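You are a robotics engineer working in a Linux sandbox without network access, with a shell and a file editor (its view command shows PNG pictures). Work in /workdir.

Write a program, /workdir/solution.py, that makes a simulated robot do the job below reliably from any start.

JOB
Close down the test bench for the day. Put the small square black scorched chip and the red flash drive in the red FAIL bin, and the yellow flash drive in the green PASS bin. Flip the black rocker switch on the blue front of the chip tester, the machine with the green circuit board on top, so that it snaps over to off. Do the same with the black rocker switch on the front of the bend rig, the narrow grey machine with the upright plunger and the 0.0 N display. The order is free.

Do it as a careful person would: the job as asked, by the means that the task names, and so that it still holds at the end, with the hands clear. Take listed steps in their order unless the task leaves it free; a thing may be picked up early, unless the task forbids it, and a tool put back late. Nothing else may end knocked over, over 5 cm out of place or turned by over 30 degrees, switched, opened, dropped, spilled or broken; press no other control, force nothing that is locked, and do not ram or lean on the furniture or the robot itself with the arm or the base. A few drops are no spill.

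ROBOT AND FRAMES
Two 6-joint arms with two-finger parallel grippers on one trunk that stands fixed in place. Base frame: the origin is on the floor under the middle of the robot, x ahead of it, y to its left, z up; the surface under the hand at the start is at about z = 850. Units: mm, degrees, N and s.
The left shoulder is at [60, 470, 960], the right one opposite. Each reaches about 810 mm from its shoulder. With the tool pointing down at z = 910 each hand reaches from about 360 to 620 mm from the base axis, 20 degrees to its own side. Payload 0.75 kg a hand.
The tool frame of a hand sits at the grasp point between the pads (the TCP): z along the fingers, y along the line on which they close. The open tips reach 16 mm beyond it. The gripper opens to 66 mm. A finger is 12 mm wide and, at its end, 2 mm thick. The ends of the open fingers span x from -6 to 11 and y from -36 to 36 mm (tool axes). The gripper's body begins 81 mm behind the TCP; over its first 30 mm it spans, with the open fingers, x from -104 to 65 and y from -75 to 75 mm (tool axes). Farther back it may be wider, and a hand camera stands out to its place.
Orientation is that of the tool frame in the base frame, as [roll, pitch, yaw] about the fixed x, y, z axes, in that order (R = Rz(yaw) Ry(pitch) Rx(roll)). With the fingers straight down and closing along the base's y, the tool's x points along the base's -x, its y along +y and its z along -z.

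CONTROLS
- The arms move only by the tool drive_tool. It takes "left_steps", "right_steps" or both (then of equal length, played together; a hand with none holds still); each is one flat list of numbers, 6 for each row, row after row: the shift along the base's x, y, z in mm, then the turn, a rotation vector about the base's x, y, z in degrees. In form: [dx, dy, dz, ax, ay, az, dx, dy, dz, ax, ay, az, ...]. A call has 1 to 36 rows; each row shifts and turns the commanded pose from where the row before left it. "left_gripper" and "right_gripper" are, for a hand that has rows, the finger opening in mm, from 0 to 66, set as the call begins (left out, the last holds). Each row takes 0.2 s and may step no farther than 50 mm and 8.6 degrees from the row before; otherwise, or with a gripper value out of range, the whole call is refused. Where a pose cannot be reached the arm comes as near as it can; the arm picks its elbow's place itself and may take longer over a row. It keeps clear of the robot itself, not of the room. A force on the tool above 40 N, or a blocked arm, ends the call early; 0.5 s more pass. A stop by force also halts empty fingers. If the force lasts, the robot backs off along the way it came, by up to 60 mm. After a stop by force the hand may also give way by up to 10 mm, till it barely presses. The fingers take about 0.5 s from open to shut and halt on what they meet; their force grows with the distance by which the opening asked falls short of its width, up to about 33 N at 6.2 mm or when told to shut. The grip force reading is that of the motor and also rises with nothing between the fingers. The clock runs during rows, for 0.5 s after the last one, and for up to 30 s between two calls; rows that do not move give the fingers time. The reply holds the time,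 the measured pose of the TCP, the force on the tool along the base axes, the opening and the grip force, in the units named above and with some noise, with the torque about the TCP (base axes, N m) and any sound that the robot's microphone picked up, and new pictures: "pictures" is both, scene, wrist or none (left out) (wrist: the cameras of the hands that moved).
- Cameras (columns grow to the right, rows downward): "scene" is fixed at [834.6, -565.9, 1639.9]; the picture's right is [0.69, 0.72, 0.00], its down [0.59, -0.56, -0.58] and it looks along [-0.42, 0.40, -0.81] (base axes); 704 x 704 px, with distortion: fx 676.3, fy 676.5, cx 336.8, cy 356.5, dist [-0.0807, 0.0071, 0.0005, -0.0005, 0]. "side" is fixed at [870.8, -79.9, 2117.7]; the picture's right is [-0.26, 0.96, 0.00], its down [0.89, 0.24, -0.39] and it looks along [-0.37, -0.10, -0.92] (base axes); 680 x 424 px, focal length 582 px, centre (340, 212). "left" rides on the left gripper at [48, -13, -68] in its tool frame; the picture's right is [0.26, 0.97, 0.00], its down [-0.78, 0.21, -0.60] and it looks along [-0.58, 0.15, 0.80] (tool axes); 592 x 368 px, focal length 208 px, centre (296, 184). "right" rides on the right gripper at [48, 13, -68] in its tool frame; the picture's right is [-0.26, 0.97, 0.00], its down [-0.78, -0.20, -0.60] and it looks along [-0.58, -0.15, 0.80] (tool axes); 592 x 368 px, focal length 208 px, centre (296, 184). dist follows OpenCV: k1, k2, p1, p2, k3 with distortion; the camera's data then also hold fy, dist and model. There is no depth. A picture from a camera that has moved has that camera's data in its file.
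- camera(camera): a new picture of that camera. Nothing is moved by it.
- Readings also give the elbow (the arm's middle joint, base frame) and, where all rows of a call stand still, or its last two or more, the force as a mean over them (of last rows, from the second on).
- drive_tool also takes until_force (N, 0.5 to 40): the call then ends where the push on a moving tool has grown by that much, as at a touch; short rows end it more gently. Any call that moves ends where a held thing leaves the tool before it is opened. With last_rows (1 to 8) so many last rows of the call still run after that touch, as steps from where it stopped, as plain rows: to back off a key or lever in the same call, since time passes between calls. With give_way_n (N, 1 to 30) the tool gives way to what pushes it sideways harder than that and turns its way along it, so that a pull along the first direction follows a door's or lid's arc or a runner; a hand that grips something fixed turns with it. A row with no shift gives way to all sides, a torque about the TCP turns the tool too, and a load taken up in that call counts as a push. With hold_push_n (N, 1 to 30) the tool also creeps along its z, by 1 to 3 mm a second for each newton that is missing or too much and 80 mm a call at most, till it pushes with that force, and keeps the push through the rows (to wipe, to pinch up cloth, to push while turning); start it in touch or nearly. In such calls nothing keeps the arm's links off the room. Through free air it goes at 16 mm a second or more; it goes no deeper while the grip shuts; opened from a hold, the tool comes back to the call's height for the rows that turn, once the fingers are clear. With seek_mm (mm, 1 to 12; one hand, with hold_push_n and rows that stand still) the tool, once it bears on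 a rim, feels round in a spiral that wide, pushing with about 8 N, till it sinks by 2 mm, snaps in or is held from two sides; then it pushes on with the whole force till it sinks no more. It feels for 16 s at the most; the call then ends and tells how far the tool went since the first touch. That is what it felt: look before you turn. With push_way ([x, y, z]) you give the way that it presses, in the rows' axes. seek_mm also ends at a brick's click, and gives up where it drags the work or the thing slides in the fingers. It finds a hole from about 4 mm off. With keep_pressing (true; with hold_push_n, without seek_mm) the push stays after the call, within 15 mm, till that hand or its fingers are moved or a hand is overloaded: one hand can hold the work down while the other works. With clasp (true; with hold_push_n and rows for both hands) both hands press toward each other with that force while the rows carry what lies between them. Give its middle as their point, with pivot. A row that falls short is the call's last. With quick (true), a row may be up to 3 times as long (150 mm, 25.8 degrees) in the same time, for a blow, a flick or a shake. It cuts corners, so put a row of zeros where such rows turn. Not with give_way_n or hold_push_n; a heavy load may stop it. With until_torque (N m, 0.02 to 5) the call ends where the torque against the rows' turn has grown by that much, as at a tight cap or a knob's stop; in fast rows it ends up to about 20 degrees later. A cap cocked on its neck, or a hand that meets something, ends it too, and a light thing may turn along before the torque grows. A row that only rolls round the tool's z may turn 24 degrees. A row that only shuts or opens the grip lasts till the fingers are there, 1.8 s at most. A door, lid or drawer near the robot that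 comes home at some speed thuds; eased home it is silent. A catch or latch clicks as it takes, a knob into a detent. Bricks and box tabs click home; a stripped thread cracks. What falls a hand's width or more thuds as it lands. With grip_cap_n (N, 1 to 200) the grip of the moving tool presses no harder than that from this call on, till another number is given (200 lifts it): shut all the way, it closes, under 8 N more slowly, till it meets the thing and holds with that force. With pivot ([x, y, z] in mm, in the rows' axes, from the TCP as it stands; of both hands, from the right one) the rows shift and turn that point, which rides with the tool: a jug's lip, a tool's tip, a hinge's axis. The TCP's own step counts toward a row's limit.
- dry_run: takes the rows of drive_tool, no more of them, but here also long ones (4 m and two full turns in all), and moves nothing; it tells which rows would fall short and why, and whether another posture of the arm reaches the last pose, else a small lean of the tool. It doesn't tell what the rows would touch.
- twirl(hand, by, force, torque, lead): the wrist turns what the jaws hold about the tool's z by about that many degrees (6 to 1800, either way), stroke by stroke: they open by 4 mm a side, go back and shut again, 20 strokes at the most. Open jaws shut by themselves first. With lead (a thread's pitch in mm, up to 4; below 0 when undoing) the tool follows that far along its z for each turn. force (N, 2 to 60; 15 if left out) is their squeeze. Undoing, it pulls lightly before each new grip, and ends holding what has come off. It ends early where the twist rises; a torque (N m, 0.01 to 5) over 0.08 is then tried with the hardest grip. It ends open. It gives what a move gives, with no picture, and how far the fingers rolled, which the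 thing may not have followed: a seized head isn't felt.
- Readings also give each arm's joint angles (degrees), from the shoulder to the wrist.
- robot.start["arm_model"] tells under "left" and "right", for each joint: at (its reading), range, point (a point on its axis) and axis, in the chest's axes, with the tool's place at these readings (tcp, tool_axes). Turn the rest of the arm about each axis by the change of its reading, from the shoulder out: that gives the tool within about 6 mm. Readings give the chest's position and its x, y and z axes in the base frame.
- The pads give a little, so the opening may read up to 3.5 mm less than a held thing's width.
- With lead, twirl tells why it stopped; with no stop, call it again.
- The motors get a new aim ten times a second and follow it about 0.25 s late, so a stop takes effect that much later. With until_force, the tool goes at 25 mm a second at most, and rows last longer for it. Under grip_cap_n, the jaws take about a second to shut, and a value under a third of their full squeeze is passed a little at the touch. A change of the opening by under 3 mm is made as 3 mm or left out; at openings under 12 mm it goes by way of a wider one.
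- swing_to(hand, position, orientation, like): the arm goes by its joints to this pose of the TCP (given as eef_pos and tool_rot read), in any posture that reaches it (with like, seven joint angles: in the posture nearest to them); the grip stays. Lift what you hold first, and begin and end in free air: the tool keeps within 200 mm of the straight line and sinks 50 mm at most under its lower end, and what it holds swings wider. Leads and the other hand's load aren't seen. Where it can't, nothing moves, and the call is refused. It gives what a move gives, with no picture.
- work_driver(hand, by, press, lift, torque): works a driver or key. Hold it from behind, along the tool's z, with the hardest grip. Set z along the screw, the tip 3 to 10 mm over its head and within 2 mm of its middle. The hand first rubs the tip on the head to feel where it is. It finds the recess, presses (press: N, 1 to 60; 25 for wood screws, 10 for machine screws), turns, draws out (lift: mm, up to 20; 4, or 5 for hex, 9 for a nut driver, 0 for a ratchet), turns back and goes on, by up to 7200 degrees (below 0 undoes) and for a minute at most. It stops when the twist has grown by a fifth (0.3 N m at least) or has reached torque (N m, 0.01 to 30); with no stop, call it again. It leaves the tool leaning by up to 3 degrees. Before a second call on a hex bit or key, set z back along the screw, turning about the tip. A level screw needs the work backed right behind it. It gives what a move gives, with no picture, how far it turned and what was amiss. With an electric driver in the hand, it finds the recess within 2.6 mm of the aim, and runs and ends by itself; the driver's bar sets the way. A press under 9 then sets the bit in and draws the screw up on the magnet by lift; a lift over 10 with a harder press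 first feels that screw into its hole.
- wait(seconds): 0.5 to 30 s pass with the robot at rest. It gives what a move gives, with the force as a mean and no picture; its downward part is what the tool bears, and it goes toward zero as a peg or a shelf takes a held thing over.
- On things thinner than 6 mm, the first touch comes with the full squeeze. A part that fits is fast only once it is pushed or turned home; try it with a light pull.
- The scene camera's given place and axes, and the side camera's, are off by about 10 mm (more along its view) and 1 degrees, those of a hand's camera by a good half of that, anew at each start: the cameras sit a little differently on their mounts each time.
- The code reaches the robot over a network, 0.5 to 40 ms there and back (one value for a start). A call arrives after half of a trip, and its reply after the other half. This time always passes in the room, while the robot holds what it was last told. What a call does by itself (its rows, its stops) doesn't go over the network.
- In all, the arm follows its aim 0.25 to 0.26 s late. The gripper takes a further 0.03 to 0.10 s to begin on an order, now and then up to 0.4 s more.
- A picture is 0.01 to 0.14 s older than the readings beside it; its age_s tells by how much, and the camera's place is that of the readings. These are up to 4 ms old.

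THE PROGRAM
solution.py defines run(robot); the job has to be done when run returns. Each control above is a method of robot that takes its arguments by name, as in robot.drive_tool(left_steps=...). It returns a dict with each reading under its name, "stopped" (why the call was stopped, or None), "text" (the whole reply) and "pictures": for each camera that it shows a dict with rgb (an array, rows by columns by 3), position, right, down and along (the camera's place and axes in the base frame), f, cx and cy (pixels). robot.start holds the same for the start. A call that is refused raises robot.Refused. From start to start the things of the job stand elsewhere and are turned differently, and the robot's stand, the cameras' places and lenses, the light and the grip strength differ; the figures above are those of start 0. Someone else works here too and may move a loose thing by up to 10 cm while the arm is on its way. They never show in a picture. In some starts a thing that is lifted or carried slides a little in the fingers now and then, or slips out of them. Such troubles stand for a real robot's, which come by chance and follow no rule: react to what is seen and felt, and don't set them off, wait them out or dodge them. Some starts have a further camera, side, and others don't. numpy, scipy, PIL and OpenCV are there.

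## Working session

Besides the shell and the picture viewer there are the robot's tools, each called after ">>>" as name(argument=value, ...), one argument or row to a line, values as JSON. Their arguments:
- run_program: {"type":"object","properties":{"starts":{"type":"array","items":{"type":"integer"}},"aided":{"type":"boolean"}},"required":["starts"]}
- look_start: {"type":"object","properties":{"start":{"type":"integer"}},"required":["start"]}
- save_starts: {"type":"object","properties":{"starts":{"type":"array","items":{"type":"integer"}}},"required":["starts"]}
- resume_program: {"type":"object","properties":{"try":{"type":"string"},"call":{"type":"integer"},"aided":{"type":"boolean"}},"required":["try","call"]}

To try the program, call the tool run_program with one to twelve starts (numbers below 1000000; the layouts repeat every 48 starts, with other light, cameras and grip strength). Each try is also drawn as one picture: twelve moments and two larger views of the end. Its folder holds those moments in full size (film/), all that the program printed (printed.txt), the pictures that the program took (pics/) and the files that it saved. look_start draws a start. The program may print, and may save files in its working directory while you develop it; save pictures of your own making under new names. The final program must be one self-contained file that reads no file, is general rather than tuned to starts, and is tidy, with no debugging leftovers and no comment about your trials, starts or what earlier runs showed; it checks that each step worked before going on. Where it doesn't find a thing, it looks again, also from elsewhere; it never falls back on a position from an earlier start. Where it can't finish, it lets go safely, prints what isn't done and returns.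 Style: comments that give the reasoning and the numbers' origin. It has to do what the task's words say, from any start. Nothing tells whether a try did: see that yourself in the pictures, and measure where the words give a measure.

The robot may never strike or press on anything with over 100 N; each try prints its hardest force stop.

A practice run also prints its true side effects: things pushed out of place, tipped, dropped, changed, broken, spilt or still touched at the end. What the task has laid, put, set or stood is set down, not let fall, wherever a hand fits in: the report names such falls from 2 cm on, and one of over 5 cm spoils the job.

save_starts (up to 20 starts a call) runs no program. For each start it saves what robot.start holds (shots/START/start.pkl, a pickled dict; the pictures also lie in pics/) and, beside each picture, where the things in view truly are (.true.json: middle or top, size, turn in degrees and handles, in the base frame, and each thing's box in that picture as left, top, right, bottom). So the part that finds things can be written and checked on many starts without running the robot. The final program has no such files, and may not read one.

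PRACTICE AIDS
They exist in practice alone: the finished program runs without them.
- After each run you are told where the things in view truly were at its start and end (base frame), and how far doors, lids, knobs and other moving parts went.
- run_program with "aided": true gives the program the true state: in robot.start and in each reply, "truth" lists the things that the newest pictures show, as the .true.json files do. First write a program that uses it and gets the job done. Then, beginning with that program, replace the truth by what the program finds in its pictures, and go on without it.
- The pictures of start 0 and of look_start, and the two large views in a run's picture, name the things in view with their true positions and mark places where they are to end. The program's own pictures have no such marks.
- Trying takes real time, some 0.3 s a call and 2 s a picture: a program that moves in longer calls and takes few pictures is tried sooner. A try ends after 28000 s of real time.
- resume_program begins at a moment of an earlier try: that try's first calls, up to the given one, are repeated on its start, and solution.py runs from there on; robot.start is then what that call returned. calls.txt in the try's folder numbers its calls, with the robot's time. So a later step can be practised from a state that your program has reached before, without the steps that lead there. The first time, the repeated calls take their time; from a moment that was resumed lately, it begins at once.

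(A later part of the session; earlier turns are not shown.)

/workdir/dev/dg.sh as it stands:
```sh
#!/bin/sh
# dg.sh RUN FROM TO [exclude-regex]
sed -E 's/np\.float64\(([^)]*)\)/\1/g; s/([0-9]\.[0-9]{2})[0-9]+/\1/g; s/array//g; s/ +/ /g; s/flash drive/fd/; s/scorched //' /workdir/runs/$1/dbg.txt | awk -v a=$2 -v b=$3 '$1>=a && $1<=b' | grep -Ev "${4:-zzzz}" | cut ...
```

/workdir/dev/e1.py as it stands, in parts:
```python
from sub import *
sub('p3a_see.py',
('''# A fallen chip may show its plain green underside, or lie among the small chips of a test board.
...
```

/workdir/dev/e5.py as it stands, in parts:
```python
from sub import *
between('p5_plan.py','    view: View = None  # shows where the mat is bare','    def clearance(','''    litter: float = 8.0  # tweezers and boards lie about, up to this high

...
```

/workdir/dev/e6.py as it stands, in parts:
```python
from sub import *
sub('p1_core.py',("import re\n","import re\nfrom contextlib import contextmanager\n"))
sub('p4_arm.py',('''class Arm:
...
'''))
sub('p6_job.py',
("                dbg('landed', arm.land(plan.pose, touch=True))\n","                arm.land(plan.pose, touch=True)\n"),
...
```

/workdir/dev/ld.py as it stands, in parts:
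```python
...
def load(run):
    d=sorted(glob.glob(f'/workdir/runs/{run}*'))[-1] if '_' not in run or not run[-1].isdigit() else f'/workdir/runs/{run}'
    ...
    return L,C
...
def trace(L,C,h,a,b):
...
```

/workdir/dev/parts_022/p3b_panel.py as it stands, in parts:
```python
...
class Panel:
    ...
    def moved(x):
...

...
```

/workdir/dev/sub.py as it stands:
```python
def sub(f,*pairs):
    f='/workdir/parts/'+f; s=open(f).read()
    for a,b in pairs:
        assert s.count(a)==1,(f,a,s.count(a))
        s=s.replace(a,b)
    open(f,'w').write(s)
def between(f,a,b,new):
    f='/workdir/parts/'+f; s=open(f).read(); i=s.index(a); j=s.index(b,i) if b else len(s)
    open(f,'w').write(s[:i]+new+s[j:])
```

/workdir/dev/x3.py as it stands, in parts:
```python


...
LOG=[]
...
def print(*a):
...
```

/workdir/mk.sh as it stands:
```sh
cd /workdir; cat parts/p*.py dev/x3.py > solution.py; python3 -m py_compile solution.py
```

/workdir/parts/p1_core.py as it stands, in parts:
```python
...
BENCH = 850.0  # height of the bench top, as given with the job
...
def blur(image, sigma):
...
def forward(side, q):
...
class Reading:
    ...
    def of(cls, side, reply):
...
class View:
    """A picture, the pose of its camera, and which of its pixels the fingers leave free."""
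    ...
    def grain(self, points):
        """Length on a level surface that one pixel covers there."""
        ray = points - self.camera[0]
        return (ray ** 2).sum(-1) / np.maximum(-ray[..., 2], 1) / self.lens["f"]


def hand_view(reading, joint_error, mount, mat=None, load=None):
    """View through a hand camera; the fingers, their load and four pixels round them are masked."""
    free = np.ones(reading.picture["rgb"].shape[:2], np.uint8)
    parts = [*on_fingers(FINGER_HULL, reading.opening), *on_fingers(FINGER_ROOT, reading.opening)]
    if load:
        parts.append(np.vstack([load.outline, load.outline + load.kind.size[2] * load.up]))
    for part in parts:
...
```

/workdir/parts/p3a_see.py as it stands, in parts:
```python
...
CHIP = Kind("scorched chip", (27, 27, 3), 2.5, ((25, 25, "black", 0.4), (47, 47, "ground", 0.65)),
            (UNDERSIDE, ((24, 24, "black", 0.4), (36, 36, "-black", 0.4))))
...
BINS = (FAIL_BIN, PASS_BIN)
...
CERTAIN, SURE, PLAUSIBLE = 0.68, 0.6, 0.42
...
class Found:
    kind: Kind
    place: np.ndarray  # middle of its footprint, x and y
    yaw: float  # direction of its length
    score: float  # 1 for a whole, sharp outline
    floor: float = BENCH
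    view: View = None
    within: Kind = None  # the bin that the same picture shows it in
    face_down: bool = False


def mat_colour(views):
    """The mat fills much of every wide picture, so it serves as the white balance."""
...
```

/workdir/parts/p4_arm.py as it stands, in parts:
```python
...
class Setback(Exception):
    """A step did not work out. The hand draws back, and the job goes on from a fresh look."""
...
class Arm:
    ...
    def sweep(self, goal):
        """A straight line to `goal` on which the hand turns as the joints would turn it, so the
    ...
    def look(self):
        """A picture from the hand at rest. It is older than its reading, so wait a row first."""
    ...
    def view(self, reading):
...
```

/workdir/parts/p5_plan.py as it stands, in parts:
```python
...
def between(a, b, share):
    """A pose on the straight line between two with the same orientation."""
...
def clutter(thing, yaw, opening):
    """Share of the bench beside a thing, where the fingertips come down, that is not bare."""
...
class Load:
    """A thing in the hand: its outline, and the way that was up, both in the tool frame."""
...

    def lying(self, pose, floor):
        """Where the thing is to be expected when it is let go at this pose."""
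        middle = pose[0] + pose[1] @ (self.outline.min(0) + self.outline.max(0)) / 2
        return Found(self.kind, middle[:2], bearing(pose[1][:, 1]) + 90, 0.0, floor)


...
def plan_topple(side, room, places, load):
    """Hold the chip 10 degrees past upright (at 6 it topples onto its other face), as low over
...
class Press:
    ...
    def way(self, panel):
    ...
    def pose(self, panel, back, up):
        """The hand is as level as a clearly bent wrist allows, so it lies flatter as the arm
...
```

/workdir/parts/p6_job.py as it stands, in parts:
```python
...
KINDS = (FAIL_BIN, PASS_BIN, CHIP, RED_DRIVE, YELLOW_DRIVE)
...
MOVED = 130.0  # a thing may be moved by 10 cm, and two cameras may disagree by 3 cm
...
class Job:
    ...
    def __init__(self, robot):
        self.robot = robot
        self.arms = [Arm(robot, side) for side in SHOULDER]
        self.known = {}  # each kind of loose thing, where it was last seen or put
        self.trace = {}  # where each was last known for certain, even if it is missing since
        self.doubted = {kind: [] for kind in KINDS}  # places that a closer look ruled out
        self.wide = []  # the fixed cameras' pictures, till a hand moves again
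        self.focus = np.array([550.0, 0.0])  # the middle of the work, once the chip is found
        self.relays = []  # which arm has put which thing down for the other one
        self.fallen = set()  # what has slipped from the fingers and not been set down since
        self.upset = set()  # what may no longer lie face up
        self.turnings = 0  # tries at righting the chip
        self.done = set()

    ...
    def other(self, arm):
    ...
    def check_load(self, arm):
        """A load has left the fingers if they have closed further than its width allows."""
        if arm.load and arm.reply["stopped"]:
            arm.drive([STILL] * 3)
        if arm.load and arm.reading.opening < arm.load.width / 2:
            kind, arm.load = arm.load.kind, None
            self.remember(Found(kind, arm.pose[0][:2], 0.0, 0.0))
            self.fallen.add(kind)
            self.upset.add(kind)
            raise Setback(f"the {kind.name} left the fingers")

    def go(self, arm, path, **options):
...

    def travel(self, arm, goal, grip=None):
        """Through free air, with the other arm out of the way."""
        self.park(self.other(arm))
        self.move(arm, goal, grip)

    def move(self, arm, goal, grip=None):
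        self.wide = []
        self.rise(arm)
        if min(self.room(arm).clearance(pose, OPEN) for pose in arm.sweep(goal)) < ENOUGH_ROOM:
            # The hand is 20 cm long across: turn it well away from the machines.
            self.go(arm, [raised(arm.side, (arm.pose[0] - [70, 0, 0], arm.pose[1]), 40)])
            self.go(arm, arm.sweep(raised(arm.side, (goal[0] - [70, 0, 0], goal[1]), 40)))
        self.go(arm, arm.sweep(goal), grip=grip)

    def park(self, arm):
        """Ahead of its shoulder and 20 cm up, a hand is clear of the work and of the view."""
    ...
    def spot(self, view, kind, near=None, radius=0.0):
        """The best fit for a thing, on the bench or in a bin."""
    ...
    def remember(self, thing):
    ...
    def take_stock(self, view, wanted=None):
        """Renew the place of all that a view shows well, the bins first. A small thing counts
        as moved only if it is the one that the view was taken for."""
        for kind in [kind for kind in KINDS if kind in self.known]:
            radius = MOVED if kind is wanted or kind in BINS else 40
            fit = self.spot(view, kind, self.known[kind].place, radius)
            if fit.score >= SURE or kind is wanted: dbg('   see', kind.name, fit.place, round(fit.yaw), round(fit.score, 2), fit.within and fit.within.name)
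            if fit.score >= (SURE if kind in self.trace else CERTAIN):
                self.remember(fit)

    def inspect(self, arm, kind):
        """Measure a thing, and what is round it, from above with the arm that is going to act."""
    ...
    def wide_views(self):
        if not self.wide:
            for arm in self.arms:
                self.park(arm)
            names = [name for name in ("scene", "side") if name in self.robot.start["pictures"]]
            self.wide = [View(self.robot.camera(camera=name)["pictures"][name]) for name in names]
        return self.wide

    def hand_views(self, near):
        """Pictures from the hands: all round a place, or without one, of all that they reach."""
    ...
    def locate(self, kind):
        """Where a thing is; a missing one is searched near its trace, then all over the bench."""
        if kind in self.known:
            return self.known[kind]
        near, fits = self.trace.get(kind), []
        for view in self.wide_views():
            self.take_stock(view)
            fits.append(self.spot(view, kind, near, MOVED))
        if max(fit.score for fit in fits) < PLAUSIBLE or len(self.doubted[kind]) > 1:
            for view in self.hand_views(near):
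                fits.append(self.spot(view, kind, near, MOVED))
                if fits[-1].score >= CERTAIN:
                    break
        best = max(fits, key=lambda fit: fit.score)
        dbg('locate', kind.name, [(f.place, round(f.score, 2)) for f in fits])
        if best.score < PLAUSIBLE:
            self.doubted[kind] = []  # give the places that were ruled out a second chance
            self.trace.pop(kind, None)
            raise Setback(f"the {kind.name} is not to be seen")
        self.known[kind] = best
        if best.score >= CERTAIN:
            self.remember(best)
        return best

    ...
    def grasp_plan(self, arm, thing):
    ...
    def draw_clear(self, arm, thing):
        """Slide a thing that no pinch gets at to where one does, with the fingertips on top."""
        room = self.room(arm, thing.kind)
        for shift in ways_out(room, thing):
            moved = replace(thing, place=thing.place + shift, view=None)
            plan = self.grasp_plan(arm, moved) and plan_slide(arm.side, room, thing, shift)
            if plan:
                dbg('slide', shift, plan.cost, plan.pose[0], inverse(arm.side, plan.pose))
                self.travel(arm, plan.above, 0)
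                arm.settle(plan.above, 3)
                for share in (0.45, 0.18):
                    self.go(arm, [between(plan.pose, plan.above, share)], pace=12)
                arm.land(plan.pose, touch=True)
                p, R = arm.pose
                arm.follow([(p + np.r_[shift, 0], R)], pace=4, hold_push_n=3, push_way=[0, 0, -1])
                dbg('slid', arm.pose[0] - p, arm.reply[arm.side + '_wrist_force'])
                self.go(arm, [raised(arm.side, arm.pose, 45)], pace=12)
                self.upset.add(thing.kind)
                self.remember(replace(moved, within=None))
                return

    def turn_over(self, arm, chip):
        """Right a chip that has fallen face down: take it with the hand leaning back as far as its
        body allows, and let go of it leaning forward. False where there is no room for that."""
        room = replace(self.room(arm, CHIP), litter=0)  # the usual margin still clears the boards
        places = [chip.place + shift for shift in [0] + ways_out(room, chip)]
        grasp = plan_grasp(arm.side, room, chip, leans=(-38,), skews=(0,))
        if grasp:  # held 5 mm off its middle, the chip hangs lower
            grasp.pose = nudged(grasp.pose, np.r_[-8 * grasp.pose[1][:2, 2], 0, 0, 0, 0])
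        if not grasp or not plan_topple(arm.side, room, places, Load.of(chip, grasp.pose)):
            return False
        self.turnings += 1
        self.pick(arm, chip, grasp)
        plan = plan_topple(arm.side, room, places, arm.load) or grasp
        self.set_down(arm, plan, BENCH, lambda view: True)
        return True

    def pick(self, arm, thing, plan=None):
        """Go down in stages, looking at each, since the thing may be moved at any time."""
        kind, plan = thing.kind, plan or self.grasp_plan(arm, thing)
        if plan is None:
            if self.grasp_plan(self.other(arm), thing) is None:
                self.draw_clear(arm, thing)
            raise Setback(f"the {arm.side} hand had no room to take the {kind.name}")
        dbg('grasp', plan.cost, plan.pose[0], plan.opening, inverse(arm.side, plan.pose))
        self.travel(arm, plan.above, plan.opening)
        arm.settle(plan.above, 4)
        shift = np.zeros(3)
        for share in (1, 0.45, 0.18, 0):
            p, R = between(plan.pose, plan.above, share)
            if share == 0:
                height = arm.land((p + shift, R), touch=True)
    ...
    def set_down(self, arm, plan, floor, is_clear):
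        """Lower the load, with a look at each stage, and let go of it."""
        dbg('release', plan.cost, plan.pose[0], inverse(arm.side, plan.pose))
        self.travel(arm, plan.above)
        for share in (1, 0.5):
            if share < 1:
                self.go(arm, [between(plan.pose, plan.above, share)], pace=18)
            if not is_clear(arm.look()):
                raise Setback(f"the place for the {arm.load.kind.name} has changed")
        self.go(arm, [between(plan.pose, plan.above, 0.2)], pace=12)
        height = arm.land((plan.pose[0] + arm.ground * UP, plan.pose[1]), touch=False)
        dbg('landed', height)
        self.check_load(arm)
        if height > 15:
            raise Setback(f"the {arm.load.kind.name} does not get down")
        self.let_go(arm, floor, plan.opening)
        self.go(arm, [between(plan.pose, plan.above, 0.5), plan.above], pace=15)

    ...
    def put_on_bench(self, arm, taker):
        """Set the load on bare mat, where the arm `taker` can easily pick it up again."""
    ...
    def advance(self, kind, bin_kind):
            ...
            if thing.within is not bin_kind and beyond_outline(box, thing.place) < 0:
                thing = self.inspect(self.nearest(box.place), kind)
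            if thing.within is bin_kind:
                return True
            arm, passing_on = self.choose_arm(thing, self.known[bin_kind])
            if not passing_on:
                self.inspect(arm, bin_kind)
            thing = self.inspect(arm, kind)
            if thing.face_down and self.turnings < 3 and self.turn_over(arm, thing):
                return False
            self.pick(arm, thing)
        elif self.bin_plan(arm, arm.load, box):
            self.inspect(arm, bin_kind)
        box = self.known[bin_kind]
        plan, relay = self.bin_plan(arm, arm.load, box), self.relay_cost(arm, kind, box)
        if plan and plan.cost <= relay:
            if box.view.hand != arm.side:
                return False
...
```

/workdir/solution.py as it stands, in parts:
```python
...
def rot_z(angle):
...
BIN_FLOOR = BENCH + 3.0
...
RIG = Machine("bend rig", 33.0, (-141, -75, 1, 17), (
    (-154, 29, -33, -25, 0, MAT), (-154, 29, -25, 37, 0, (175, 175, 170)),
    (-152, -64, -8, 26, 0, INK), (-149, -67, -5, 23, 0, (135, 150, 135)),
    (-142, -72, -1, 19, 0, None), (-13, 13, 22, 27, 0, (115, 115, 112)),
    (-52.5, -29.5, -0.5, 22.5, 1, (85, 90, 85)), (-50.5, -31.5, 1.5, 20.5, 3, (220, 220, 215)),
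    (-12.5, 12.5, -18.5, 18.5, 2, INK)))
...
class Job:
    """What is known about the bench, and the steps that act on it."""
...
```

```bash
cd /workdir && cp -r parts dev/parts_026 && cd dev && cat > e27.py <<'E'
from sub import *
sub('p1_core.py',
('''        return (ray ** 2).sum(-1) / np.maximum(-ray[..., 2], 1) / self.lens["f"]
''','''        return (ray ** 2).sum(-1) / np.maximum(-ray[..., 2], 1) / self.lens["f"]

    def since(self, earlier):
        """Only what has changed before a fixed camera, and 12 pixels round it. Once it is
        blurred, the noise stays below 6 levels; twice that is a change."""
        changed = np.abs(blur(self.rgb - earlier.rgb, 1.0)).max(axis=2) > 12
        free = cv2.dilate(changed.astype(np.float32), np.ones((25, 25), np.uint8))
        return View(self.lens, free=free, mat=mat_colour([self]))
'''))
sub('p3a_see.py',
('''    face_down: bool = False
''','''    face_down: bool = False
    fresh: bool = False  # it has turned up where a fixed camera saw nothing like it before
'''))
sub('p5_plan.py',
('''    def lying(self, pose, floor):
''','''    def height(self, pose):
        """How high over the bench its lowest point is at this pose."""
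        return pose[0][2] + np.min(self.outline @ pose[1][2]) - BENCH

    def lying(self, pose, floor):
'''))
sub('p6_job.py',
('''        self.wide = []  # the fixed cameras' pictures, till a hand moves again
''','''        self.wide = []  # the fixed cameras' pictures, till a hand moves again
        self.first = []  # their pictures from before anything was touched
'''),
('''            kind, arm.load = arm.load.kind, None
            self.remember(Found(kind, arm.pose[0][:2], 0.0, 0.0))
            self.fallen.add(kind)
            self.upset.add(kind)
''','''            kind = arm.load.kind
            if arm.load.height(arm.pose) > 20:  # any less is as good as being set down
                self.fallen.add(kind)
            self.upset.add(kind)
            self.trace[kind], arm.load = arm.pose[0][:2], None
'''),
('''    def travel(self, arm, goal, grip=None):
        """Through free air, with the other arm out of the way."""
        self.park(self.other(arm))
        self.move(arm, goal, grip)

    def move(self, arm, goal, grip=None):
''','''    def travel(self, arm, goal, grip=None, **options):
        """Through free air, with the other arm out of the way."""
        self.park(self.other(arm))
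        self.move(arm, goal, grip=grip, **options)

    def move(self, arm, goal, **options):
'''),
('self.go(arm, arm.sweep(goal), grip=grip)','self.go(arm, arm.sweep(goal), **options)'),
('''        as moved only if it is the one that the view was taken for."""
        for kind in [kind for kind in KINDS if kind in self.known]:
            radius = MOVED if kind is wanted or kind in BINS else 40
            fit = self.spot(view, kind, self.known[kind].place, radius)
''','''        as moved only if it is the one that the view was taken for."""
        for kind in [kind for kind in KINDS if kind in self.known]:
            last = self.known[kind]
            radius = MOVED if kind is wanted or kind in BINS else 40
            needed = SURE if kind in self.trace else CERTAIN
            if last.fresh:  # nothing else has come there, so a part of its outline will do
                radius, needed = 30, PLAUSIBLE
            fit = replace(self.spot(view, kind, last.place, radius), fresh=last.fresh)
'''),
('''            if fit.score >= (SURE if kind in self.trace else CERTAIN):
''','''            if fit.score >= needed:
'''),
('''for name in names]
        return self.wide
''','''for name in names]
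            self.first = self.first or self.wide
        return self.wide
'''),
('''        """Where a thing is; a missing one is searched near its trace, then all over the bench."""
''','''        """Where a thing is; a missing one is searched near its trace, then all over the bench.
        A fallen one may look much like the litter round it, but the litter was there before."""
'''),
('''        for view in self.wide_views():
            self.take_stock(view)
            fits.append(self.spot(view, kind, near, MOVED))
''','''        for view, first in zip(self.wide_views(), self.first):
            self.take_stock(view)
            if kind in self.upset:
                fits.append(replace(self.spot(view.since(first), kind, near, MOVED), fresh=True))
            else:
                fits.append(self.spot(view, kind, near, MOVED))
'''),
('''        """Slide a thing that no pinch gets at to where one does, with the fingertips on top."""
''','''        """Slide a thing that no pinch gets at to where one does, with the fingertips on top.
        False where there is no way."""
'''),
('''                self.remember(replace(moved, within=None))
                return
''','''                self.remember(replace(moved, within=None, fresh=False))
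                return True
        return False
'''),
('''        body allows, and let go of it leaning forward. False where there is no room for that."""
        room =''','''        body allows, and let go of it leaning forward. With no room for that, move it first."""
        self.turnings += 1
        room ='''),
('''        if not grasp or not plan_topple(arm.side, room, places, Load.of(chip, grasp.pose)):
            return False
        self.turnings += 1
        self.pick(arm, chip, grasp)
        plan = plan_topple(arm.side, room, places, arm.load) or grasp
        self.set_down(arm, plan, BENCH, lambda view: True)
        return True
''','''        if grasp and plan_topple(arm.side, room, places, Load.of(chip, grasp.pose)):
            self.pick(arm, chip, grasp)
            plan = plan_topple(arm.side, room, places, arm.load) or grasp
            self.set_down(arm, plan, BENCH, lambda view: True)
        else:
            self.pick(arm, chip)
            self.put_on_bench(arm, arm)

    def put_right(self, arm, chip):
        """Get a fallen chip off the edge of a board, and face up; true if it has been moved."""
        hemmed_in = min(clutter(chip, chip.yaw + quarter, 45) for quarter in (0, 90)) > 0.2
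        if chip.fresh and hemmed_in and self.draw_clear(arm, chip):
            return True
        if chip.face_down and self.turnings < 4:
            self.turn_over(arm, chip)
            return True
        return False
'''),
('''            if self.grasp_plan(self.other(arm), thing) is None:
                self.draw_clear(arm, thing)
''','''            way = self.grasp_plan(self.other(arm), thing) or self.draw_clear(arm, thing)
            if not way and thing.score < CERTAIN:  # more likely a part of something else
                self.doubted[kind].append(self.known.pop(kind).place)
'''),
('''        """Lower the load, with a look at each stage, and let go of it."""
''','''        """Lower the load and let go of it. The place is checked twice on the way, but without
        pausing for it: a load that slips up there falls."""
'''),
('''        self.travel(arm, plan.above)
        for share in (1, 0.5):
            if share < 1:
                self.go(arm, [between(plan.pose, plan.above, share)], pace=18)
            if not is_clear(arm.look()):
                raise Setback(f"the place for the {arm.load.kind.name} has changed")
        self.go(arm, [between(plan.pose, plan.above, 0.2)], pace=12)
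''','''        self.travel(arm, plan.above, pictures="wrist")
        for share in (1, 0.2):
            if share < 1:
                self.go(arm, [between(plan.pose, plan.above, share)], pace=18, pictures="wrist")
            if not is_clear(arm.view(arm.reading)):
                raise Setback(f"the place for the {arm.load.kind.name} has changed")
'''),
('''            if thing.face_down and self.turnings < 3 and self.turn_over(arm, thing):
''','''            if kind is CHIP and self.put_right(arm, thing):
'''))
E
python3 e27.py && cd .. && sh mk.sh; sh dev/dg.sh 022_start24 30 110 'see|close' | cut -c1-170 | head -40
```

```text
32 landed -1.25
34 width 18.4
39 release 47.73 [371.2 1.8 872.5] [56.6 37.4 71.4 0. 56.2 -0. ]
45 landed -1.17
47 choice left 9.13 (22.03, 1000.0)
47 choice right 0.85 (143.45, 279.45)
65 cal left 8 [ 49.7 -5.8 -60.2] [ 0. 0.4 0.2 2.8 0.3 -0.8] 383
65 panel chip tester [755.8 -78.5 882.6] -3.4 0.76
65 panel bend rig [ 732. -303.9 880.5] -3.9 0.79
69 grasp 19.15 [371.1 3. 866.6] 43.0 [-54.7 46.9 53.8 -4.8 77.5 69.3]
82 landed -2.70
84 width 17.9
86 release 21.93 [468.8 94.1 872.8] [-42.6 46.8 52.7 0. 80.5 44.5]
88 >>> Setback: the place for the yellow fd has changed.
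92 release 37.02 [560.3 134.9 875.7] [-35.2 46.2 54.6 4.7 64.9 71.8]
98 landed -2.09
103 choice right 40.07 (51.45, 1000.0)
108 grasp 35.04 [ 607.9 -125.4 867.9] 51.0 [ 37. 50.2 52.5 -19.9 53.2 41.6]
```

```bash
cd /workdir/dev && python3 - <<'E'
from sub import *
sub('p6_job.py',('''            if last.fresh:  # nothing else has come there, so a part of its outline will do
                radius, needed = 30, PLAUSIBLE
''','''            if last.fresh and kind is wanted:
                radius, needed = 30, PLAUSIBLE  # nothing else came there: a poor outline will do
'''))
E
cd .. && sh mk.sh
```

```text
(no output)
```

>>> run_program(
  starts=[35,31,29,5,24],
)

```text
start 35: the program ran to its end; ended at 236 s after 150 calls; force stops 0; side effects: none; picture: runs/027_start35/film.png
truly, at the start (base frame, mm): chip tester power switch middle [731.0, 419.0, 888.0], turned to 7.0 degrees (shut -7.0, open 7.0); bend rig power switch middle [754.0, 187.0, 883.0], turned to 7.0 degrees (shut -7.0, open 7.0); flash drive middle [474.0, 241.0, 855.0], turned 158.0 degrees; fail bin middle [418.0, 99.0, 875.0], turned -65.0 degrees; flash drive middle [408.0, 304.0, 855.0], turned 75.0 degrees; pass bin middle [327.0, 458.0, 875.0], turned 148.0 degrees; scorched chip middle [587.0, 336.0, 852.0], turned -9.0 degrees; flash module middle [559.0, 46.0, 851.0], turned -80.0 degrees; memory card middle [573.0, -53.0, 852.0], turned -75.0 degrees; flash module middle [613.0, 56.0, 851.0], turned -91.0 degrees; test board middle [565.0, 192.0, 852.0], turned -82.0 degrees; cleanroom wiper middle [619.0, -152.0, 853.0], its own corners [[558.0, -107.0, 851.0], [557.0, -112.0, 851.0], [561.0, -114.0, 852.0], [568.0, -109.0, 854.0]], 30% lying open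; memory module middle [685.0, 38.0, 852.0], turned -83.0 degrees; chip tester test dial middle [715.0, 529.0, 894.0], turned to -30.0 degrees (shut -30.0, open 30.0); chip tester start button middle [729.0, 463.0, 899.0], slid to -0.0 (shut 0.0, open 2.0); plastic tweezers middle [690.0, 355.0, 854.0], turned -77.0 degrees
truly, at the end (base frame, mm): chip tester power switch middle [731.0, 419.0, 888.0], turned to -7.0 degrees (shut -7.0, open 7.0); bend rig power switch middle [754.0, 187.0, 883.0], turned to -7.0 degrees (shut -7.0, open 7.0); flash drive middle [413.0, 100.0, 858.0], turned 149.0 degrees; fail bin middle [418.0, 99.0, 875.0], turned -65.0 degrees; flash drive middle [322.0, 462.0, 858.0], turned 148.0 degrees; pass bin middle [327.0, 458.0, 875.0], turned 148.0 degrees; scorched chip middle [451.0, 114.0, 855.0], turned -69.0 degrees; solid-state drive middle [639.0, -429.0, 855.0], turned 4.0 degrees; solid-state drive middle [649.0, -533.0, 855.0], turned 5.0 degrees; solid-state drive middle [629.0, -324.0, 855.0], turned 7.0 degrees; antistatic foam pad middle [659.0, -640.0, 863.0]; test board middle [565.0, 192.0, 852.0], turned -82.0 degrees; chip tester test dial middle [715.0, 529.0, 894.0], turned to -30.0 degrees (shut -30.0, open 30.0); chip tester start button middle [729.0, 463.0, 899.0], slid to -0.0 (shut 0.0, open 2.0); plastic tweezers middle [690.0, 355.0, 854.0], turned -77.0 degrees; drive copier mode dial middle [737.0, -494.0, 891.0], turned to -60.0 degrees (shut -60.0, open 60.0)
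truly, parts that move: chip tester power switch turns from -7 (shut) to 7 (open) degrees: 7 at the start, -7 to 7 on the way, -7 at the end; bend rig power switch turns from -7 (shut) to 7 (open) degrees: 7 at the start, -7 to 7 on the way, -7 at the end; chip tester test dial turns from -30 (shut) to 30 (open) degrees: -30 at the start, -30 to -30 on the way, -30 at the end; chip tester start button slides from 0 (shut) to 2 (open) mm: -0 at the start, -0 to -0 on the way, -0 at the end; drive copier mode dial turns from -60 (shut) to 60 (open) degrees: -60 at the start, -60 to -60 on the way, -60 at the end; bend rig zero button slides from 0 (shut) to 2 (open) mm: -0 at the start, -0 to -0 on the way, -0 at the end; bend rig ram slides from 0 (shut) to 20 (open) mm: -0 at the start, -0 to -0 on the way, -0 at the end; chip tester socket lid turns from 0 (shut) to 105 (open) degrees: -0 at the start, -0 to -0 on the way, -0 at the end
The bench is closed down.

start 31: the program ran to its end; ended at 282 s after 162 calls; force stops 0; side effects: none; picture: runs/027_start31/film.png
truly, at the start (base frame, mm): chip tester power switch middle [732.0, 133.0, 888.0], turned to 7.0 degrees (shut -7.0, open 7.0); bend rig power switch middle [719.0, -100.0, 883.0], turned to 7.0 degrees (shut -7.0, open 7.0); flash drive middle [311.0, 96.0, 855.0], turned 149.0 degrees; fail bin middle [278.0, -131.0, 875.0], turned -176.0 degrees; flash drive middle [527.0, 153.0, 855.0], turned -42.0 degrees; pass bin middle [396.0, 320.0, 875.0], turned 150.0 degrees; scorched chip middle [554.0, 79.0, 852.0], turned 18.0 degrees; flash module middle [507.0, -198.0, 851.0], turned -88.0 degrees; test board middle [535.0, -54.0, 852.0], turned -90.0 degrees; flash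 module middle [562.0, -196.0, 851.0], turned -99.0 degrees; memory card middle [506.0, -298.0, 852.0], turned -83.0 degrees; test bench drives drawer middle [368.0, 176.0, 667.0], slid to 0.0 (shut 0.0, open 380.0); test board middle [639.0, -65.0, 852.0], turned -97.0 degrees; memory module middle [630.0, -225.0, 852.0], turned -91.0 degrees
truly, at the end (base frame, mm): chip tester power switch middle [732.0, 133.0, 888.0], turned to -6.9 degrees (shut -7.0, open 7.0); bend rig power switch middle [719.0, -100.0, 883.0], turned to -7.0 degrees (shut -7.0, open 7.0); flash drive middle [275.0, -98.0, 858.0], turned 93.0 degrees; fail bin middle [276.0, -125.0, 875.0], turned -175.0 degrees; flash drive middle [401.0, 319.0, 858.0], turned -24.0 degrees; pass bin middle [396.0, 320.0, 875.0], turned 150.0 degrees; scorched chip middle [277.0, -161.0, 855.0], turned 53.0 degrees; cleanroom wiper middle [536.0, -415.0, 853.0], its own corners [[482.0, -361.0, 851.0], [480.0, -367.0, 851.0], [485.0, -369.0, 852.0], [492.0, -365.0, 854.0]], 30% lying open; solid-state drive middle [521.0, -574.0, 855.0], turned -1.0 degrees; memory card middle [506.0, -298.0, 852.0], turned -83.0 degrees; solid-state drive middle [515.0, -679.0, 855.0], turned -4.0 degrees; solvent dispenser middle [632.0, -565.0, 894.0], turned -93.0 degrees; log book middle [681.0, 510.0, 874.0], turned -91.0 degrees; antistatic brush middle [660.0, -410.0, 857.0], turned -90.0 degrees; flash module middle [507.0, -198.0, 851.0], turned -88.0 degrees; log book middle [680.0, 510.0, 858.0], turned -91.0 degrees
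truly, parts that move: chip tester power switch turns from -7 (shut) to 7 (open) degrees: 7 at the start, -6.9 to 7 on the way, -6.9 at the end; bend rig power switch turns from -7 (shut) to 7 (open) degrees: 7 at the start, -7 to 7 on the way, -7 at the end; test bench drives drawer slides from 0 (shut) to 380 (open) mm: 0 at the start, 0 to 0 on the way, 0 at the end; desiccator nitrogen valve turns from 0 (shut) to 90 (open) degrees: -0 at the start, -0 to -0 on the way, -0 at the end; chip tester test dial turns from -30 (shut) to 30 (open) degrees: -30 at the start, -30 to -30 on the way, -30 at the end; chip tester start button slides from 0 (shut) to 2 (open) mm: -0 at the start, -0 to -0 on the way, -0 at the end; desiccator door turns from 0 (shut) to 105 (open) degrees: 0 at the start, 0 to 0 on the way, 0 at the end; bend rig zero button slides from 0 (shut) to 2 (open) mm: -0 at the start, -0 to -0 on the way, -0 at the end
The bench is closed down.

start 29: the program ran to its end; ended at 222 s after 143 calls; force stops 1, the hardest at 42 N; side effects: none; picture: runs/027_start29/film.png
truly, at the start (base frame, mm): chip tester power switch middle [702.0, 451.0, 888.0], turned to 7.0 degrees (shut -7.0, open 7.0); bend rig power switch middle [724.0, 218.0, 883.0], turned to 7.0 degrees (shut -7.0, open 7.0); flash drive middle [247.0, 470.0, 855.0], turned 145.0 degrees; fail bin middle [392.0, 242.0, 875.0], turned -1.0 degrees; flash drive middle [426.0, 429.0, 855.0], turned 36.0 degrees; pass bin middle [459.0, 576.0, 875.0], turned 136.0 degrees; scorched chip middle [521.0, 369.0, 852.0], turned -109.0 degrees; solid-state drive middle [604.0, -490.0, 855.0], turned 5.0 degrees; solid-state drive middle [594.0, -386.0, 855.0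], turned 4.0 degrees; antistatic foam pad middle [628.0, -609.0, 863.0]; solid-state drive middle [585.0, -281.0, 855.0], turned 7.0 degrees; drive copier mode dial middle [706.0, -463.0, 891.0], turned to -60.0 degrees (shut -60.0, open 60.0); drive copier start button middle [720.0, -526.0, 896.0], slid to -0.0 (shut 0.0, open 2.0); drive copier stop button middle [724.0, -567.0, 896.0], slid to -0.0 (shut 0.0, open 2.0); test board middle [522.0, 235.0, 852.0], turned -82.0 degrees; plastic tweezers middle [647.0, 398.0, 854.0], turned -77.0 degrees
truly, at the end (base frame, mm): chip tester power switch middle [702.0, 451.0, 888.0], turned to -7.0 degrees (shut -7.0, open 7.0); bend rig power switch middle [724.0, 218.0, 883.0], turned to -7.0 degrees (shut -7.0, open 7.0); flash drive middle [385.0, 244.0, 858.0], turned 162.0 degrees; fail bin middle [392.0, 242.0, 875.0], turned -1.0 degrees; flash drive middle [462.0, 570.0, 858.0], turned -45.0 degrees; pass bin middle [459.0, 576.0, 875.0], turned 136.0 degrees; scorched chip middle [408.0, 279.0, 855.0], turned -99.0 degrees; solid-state drive middle [604.0, -490.0, 855.0], turned 5.0 degrees; solid-state drive middle [594.0, -386.0, 855.0], turned 4.0 degrees; test board middle [522.0, 235.0, 852.0], turned -82.0 degrees; solid-state drive middle [585.0, -281.0, 855.0], turned 7.0 degrees; antistatic foam pad middle [628.0, -609.0, 863.0]; plastic tweezers middle [647.0, 398.0, 854.0], turned -77.0 degrees; chip tester test dial middle [686.0, 560.0, 894.0], turned to -30.0 degrees (shut -30.0, open 30.0); chip tester start button middle [701.0, 494.0, 899.0], slid to -0.0 (shut 0.0, open 2.0); drive copier mode dial middle [706.0, -463.0, 891.0], turned to -60.0 degrees (shut -60.0, open 60.0)
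truly, parts that move: chip tester power switch turns from -7 (shut) to 7 (open) degrees: 7 at the start, -7 to 7 on the way, -7 at the end; bend rig power switch turns from -7 (shut) to 7 (open) degrees: 7 at the start, -7 to 7 on the way, -7 at the end; drive copier mode dial turns from -60 (shut) to 60 (open) degrees: -60 at the start, -60 to -60 on the way, -60 at the end; drive copier start button slides from 0 (shut) to 2 (open) mm: -0 at the start, -0 to -0 on the way, -0 at the end; drive copier stop button slides from 0 (shut) to 2 (open) mm: -0 at the start, -0 to -0 on the way, -0 at the end; chip tester test dial turns from -30 (shut) to 30 (open) degrees: -30 at the start, -30 to -30 on the way, -30 at the end; chip tester start button slides from 0 (shut) to 2 (open) mm: -0 at the start, -0 to -0 on the way, -0 at the end; bend rig zero button slides from 0 (shut) to 2 (open) mm: -0 at the start, -0 to -0 on the way, -0 at the end
The bench is closed down.

start 5: the program ran to its end; ended at 300 s after 189 calls; force stops 0; side effects: none; picture: runs/027_start5/film.png
truly, at the start (base frame, mm): chip tester power switch middle [712.0, 127.0, 888.0], turned to 7.0 degrees (shut -7.0, open 7.0); bend rig power switch middle [719.0, -106.0, 883.0], turned to 7.0 degrees (shut -7.0, open 7.0); flash drive middle [449.0, 129.0, 855.0], turned -6.0 degrees; fail bin middle [378.0, -4.0, 875.0], turned -86.0 degrees; flash drive middle [585.0, 112.0, 855.0], turned 102.0 degrees; pass bin middle [495.0, 293.0, 875.0], turned 4.0 degrees; scorched chip middle [552.0, 48.0, 852.0], turned -127.0 degrees; test board middle [556.0, -75.0, 852.0], turned -85.0 degrees; flash module middle [540.0, -221.0, 851.0], turned -83.0 degrees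; flash module middle [595.0, -214.0, 851.0], turned -94.0 degrees; memory card middle [547.0, -320.0, 852.0], turned -78.0 degrees
truly, at the end (base frame, mm): chip tester power switch middle [712.0, 127.0, 888.0], turned to -7.0 degrees (shut -7.0, open 7.0); bend rig power switch middle [719.0, -106.0, 883.0], turned to -6.9 degrees (shut -7.0, open 7.0); flash drive middle [370.0, -12.0, 858.0], turned -52.0 degrees; fail bin middle [378.0, -4.0, 875.0], turned -86.0 degrees; flash drive middle [499.0, 298.0, 858.0], turned 144.0 degrees; pass bin middle [491.0, 295.0, 875.0], turned 5.0 degrees; scorched chip middle [413.0, 15.0, 855.0], turned -82.0 degrees; cleanroom wiper middle [562.0, -435.0, 853.0], its own corners [[504.0, -386.0, 851.0], [502.0, -392.0, 851.0], [507.0, -393.0, 852.0], [514.0, -389.0, 854.0]], 30% lying open; memory card middle [547.0, -320.0, 852.0], turned -78.0 degrees; log book middle [630.0, 498.0, 874.0], turned -87.0 degrees; solid-state drive middle [585.0, -594.0, 855.0], turned 4.0 degrees; log book middle [629.0, 498.0, 858.0], turned -86.0 degrees; flash module middle [540.0, -221.0, 851.0], turned -83.0 degrees; solid-state drive middle [588.0, -699.0, 855.0], turned 1.0 degrees; solvent dispenser middle [695.0, -576.0, 894.0], turned -88.0 degrees; desiccator door middle [763.0, -391.0, 1114.0], turned to 0.0 degrees (shut 0.0, open 105.0)
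truly, parts that move: chip tester power switch turns from -7 (shut) to 7 (open) degrees: 7 at the start, -7 to 7 on the way, -7 at the end; bend rig power switch turns from -7 (shut) to 7 (open) degrees: 7 at the start, -6.9 to 7 on the way, -6.9 at the end; chip tester test dial turns from -30 (shut) to 30 (open) degrees: -30 at the start, -30 to -30 on the way, -30 at the end; chip tester start button slides from 0 (shut) to 2 (open) mm: -0 at the start, -0 to -0 on the way, -0 at the end; test bench drives drawer slides from 0 (shut) to 380 (open) mm: 0 at the start, 0 to 0 on the way, 0 at the end; chip tester socket lid turns from 0 (shut) to 105 (open) degrees: -0 at the start, -0 to -0 on the way, -0 at the end; bend rig zero button slides from 0 (shut) to 2 (open) mm: -0 at the start, -0 to -0 on the way, -0 at the end; bend rig ram slides from 0 (shut) to 20 (open) mm: -0 at the start, -0 to -0 on the way, -0 at the end
Setback: the scorched chip left the fingers.
The bench is closed down.

start 24: the program ran to its end; ended at 342 s after 209 calls; force stops 2, the hardest at 40 N; side effects: none; picture: runs/027_start24/film.png
truly, at the start (base frame, mm): chip tester power switch middle [742.0, -90.0, 888.0], turned to 7.0 degrees (shut -7.0, open 7.0); bend rig power switch middle [721.0, -322.0, 883.0], turned to 7.0 degrees (shut -7.0, open 7.0); flash drive middle [343.0, -102.0, 855.0], turned 135.0 degrees; fail bin middle [410.0, -360.0, 875.0], turned -101.0 degrees; flash drive middle [539.0, -57.0, 855.0], turned -16.0 degrees; pass bin middle [476.0, 85.0, 875.0], turned 64.0 degrees; scorched chip middle [606.0, -127.0, 852.0], turned -176.0 degrees; flash module middle [536.0, -416.0, 851.0], turned -90.0 degrees; test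 board middle [569.0, -273.0, 852.0], turned -92.0 degrees; flash module middle [592.0, -415.0, 851.0], turned -101.0 degrees; test bench drives drawer middle [379.0, -35.0, 667.0], slid to 0.0 (shut 0.0, open 380.0); memory card middle [533.0, -516.0, 852.0], turned -85.0 degrees; test board middle [673.0, -287.0, 852.0], turned -99.0 degrees; memory module middle [659.0, -446.0, 852.0], turned -93.0 degrees; bend rig zero button middle [727.0, -281.0, 894.0], slid to -0.0 (shut 0.0, open 2.0); cleanroom wiper middle [528.0, -631.0, 853.0], its own corners [[476.0, -576.0, 851.0], [473.0, -581.0, 851.0], [478.0, -583.0, 852.0], [485.0, -580.0, 854.0]], 30% lying open
truly, at the end (base frame, mm): chip tester power switch middle [742.0, -90.0, 888.0], turned to -7.0 degrees (shut -7.0, open 7.0); bend rig power switch middle [721.0, -322.0, 883.0], turned to -7.0 degrees (shut -7.0, open 7.0); flash drive middle [411.0, -355.0, 858.0], turned 76.0 degrees; fail bin middle [410.0, -360.0, 875.0], turned -101.0 degrees; flash drive middle [469.0, 100.0, 858.0], turned 88.0 degrees; pass bin middle [476.0, 85.0, 875.0], turned 64.0 degrees; scorched chip middle [383.0, -332.0, 855.0], turned -88.0 degrees; memory card middle [533.0, -516.0, 852.0], turned -85.0 degrees; flash module middle [536.0, -416.0, 851.0], turned -90.0 degrees; cleanroom wiper middle [528.0, -631.0, 853.0], its own corners [[476.0, -576.0, 851.0], [473.0, -581.0, 851.0], [478.0, -583.0, 852.0], [485.0, -580.0, 854.0]], 30% lying open; flash module middle [592.0, -415.0, 851.0], turned -101.0 degrees; test board middle [569.0, -273.0, 852.0], turned -92.0 degrees; memory module middle [659.0, -446.0, 852.0], turned -93.0 degrees; desiccator door middle [733.0, -610.0, 1114.0], turned to 0.0 degrees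 (shut 0.0, open 105.0); solid-state drive middle [539.0, -792.0, 855.0], turned -3.0 degrees; antistatic brush middle [683.0, -633.0, 857.0], turned -92.0 degrees
truly, parts that move: chip tester power switch turns from -7 (shut) to 7 (open) degrees: 7 at the start, -7 to 7 on the way, -7 at the end; bend rig power switch turns from -7 (shut) to 7 (open) degrees: 7 at the start, -7 to 7 on the way, -7 at the end; test bench drives drawer slides from 0 (shut) to 380 (open) mm: 0 at the start, 0 to 0 on the way, 0 at the end; bend rig zero button slides from 0 (shut) to 2 (open) mm: -0 at the start, -0 to -0 on the way, -0 at the end; desiccator door turns from 0 (shut) to 105 (open) degrees: 0 at the start, 0 to 0 on the way, 0 at the end; bend rig ram slides from 0 (shut) to 20 (open) mm: -0 at the start, -0 to -0 on the way, -0 at the end; chip tester start button slides from 0 (shut) to 2 (open) mm: -0 at the start, -0 to -0 on the way, -0 at the end; chip tester test dial turns from -30 (shut) to 30 (open) degrees: -30 at the start, -30 to -30 on the way, -30 at the end
Setback: the scorched chip has moved.
The bench is closed down.
```

```bash
cd /workdir; n=$(grep -m1 "left the fingers" runs/027_start5/dbg.txt | cut -d' ' -f1); sh dev/dg.sh 027_start5 $((n-6)) $((n+45)) 'bin \[|fd' | cut -c1-220 | head -40
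```

```text
66 landed -5.03
67 close 0 [-3.3 4. ] 2 0.82 [ 3.5 -2.8 -5. ]
68 width 26.0
70 release 38.28 [425.9 0.7 878.2] [-54.1 40.1 66.6 7.8 53.3 24.9]
71 !!! stopped in row 4 (left hand): the held thing left the tool; the commanded pose is now the measured one None
72 >>> Setback: the chip left the fingers.
75 locate chip [(([511.5, 55.3]), 0.85), (([506.5, 68.3]), 0.8)]
75 choice left 97.95 (52.94, 116.27)
79 see chip [514.8 74.5] 45 0.85 None
79 grasp 81.94 [512.5 73. 866.2] 55.0 [-46.1 60.3 29.3 14.7 87.6 100.6]
82 close 1 [-2.2 0.8] 0 0.79 [-0.1 -1.7 -0. ]
84 close 0.45 [-2.5 1.5] 0 0.82 [-0.7 0.6 3.9]
86 close 0.18 [-2.2 1.7] -2 0.8 [-1.4 2.2 -2.7]
90 landed -5.41
91 close 0 [-1.5 1.9] -4 0.8 [ 1.4 -1.7 -5.4]
92 width 26.0
94 release 53.33 [425.7 17.5 876.8] [-55.7 47.8 51.4 14.1 74.9 21.7]
97 landed -0.61
102 see chip [427.2 20.8] 9 0.71 FAIL bin
102 choice left 6.61 (21.42, 99.28)
104 see chip [426.5 20.5] 6 0.69 FAIL bin
106 grasp 4.81 [459.2 135.4 866. ] 43.0 [-40. 38.9 68.6 0. 72.5 -34. ]
109 close 1 [0.1 0.3] 0 0.9 [ 1.3 0. -1.3]
111 close 0.45 [-0.5 0.4] 0 0.87 [ 2. -1.6 4.3]
113 close 0.18 [-1.6 0.5] 0 0.83 [-1.7 0.1 -0.8]
117 landed -4.70
```

```bash
cd /workdir && cat > dev/x9.py <<'E'
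# flip the chip on purpose onto the green board's edge, to exercise the recovery
_sd=Job.set_down; ST=['put','flip','edge']
def _s(self,arm,plan,floor,is_clear):
    if ST[:1]==['put'] and floor==BIN_FLOOR:
        ST.pop(0); self.put_on_bench(arm,arm); return
    if ST==['edge']:
        ST.pop(0); rig=arm.panels[RIG]; rng=np.random.default_rng(int(abs(rig.place[0])*10)); room=replace(self.room(arm,CHIP),litter=4)
        for off in ([-175,98,0],[-175,-8,0],[-160,98,0],[-150,98,0]):
            t=(rig.place+rot_z(rig.yaw)@off+rng.uniform(-4,4,3))[:2]
            p=plan_topple(arm.side,room,[t],arm.load)
            if p: break
        print('EDGE',t,bool(p))
        _sd(self,arm,p or plan,floor,is_clear); del self.known[CHIP]; return
    _sd(self,arm,plan,floor,is_clear)
Job.set_down=_s
_in=Job.inspect
def _n(self,arm,kind):
    t=_in(self,arm,kind)
    if kind is CHIP:
        print('CHIP',len(LOG),t.place,round(t.score,2),t.face_down,t.fresh)
        if ST[:1]==['flip']:
            ST.pop(0); t.face_down=True; self.upset.add(CHIP); self.turnings=-1
    return t
Job.inspect=_n
Job.switch_off=lambda s,m:s.done.add(m)
SORTING=SORTING[:2]
Job.check_bins=lambda s:None
E
cat parts/p*.py dev/x3.py dev/x9.py > solution.py
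```

```text
(no output)
```

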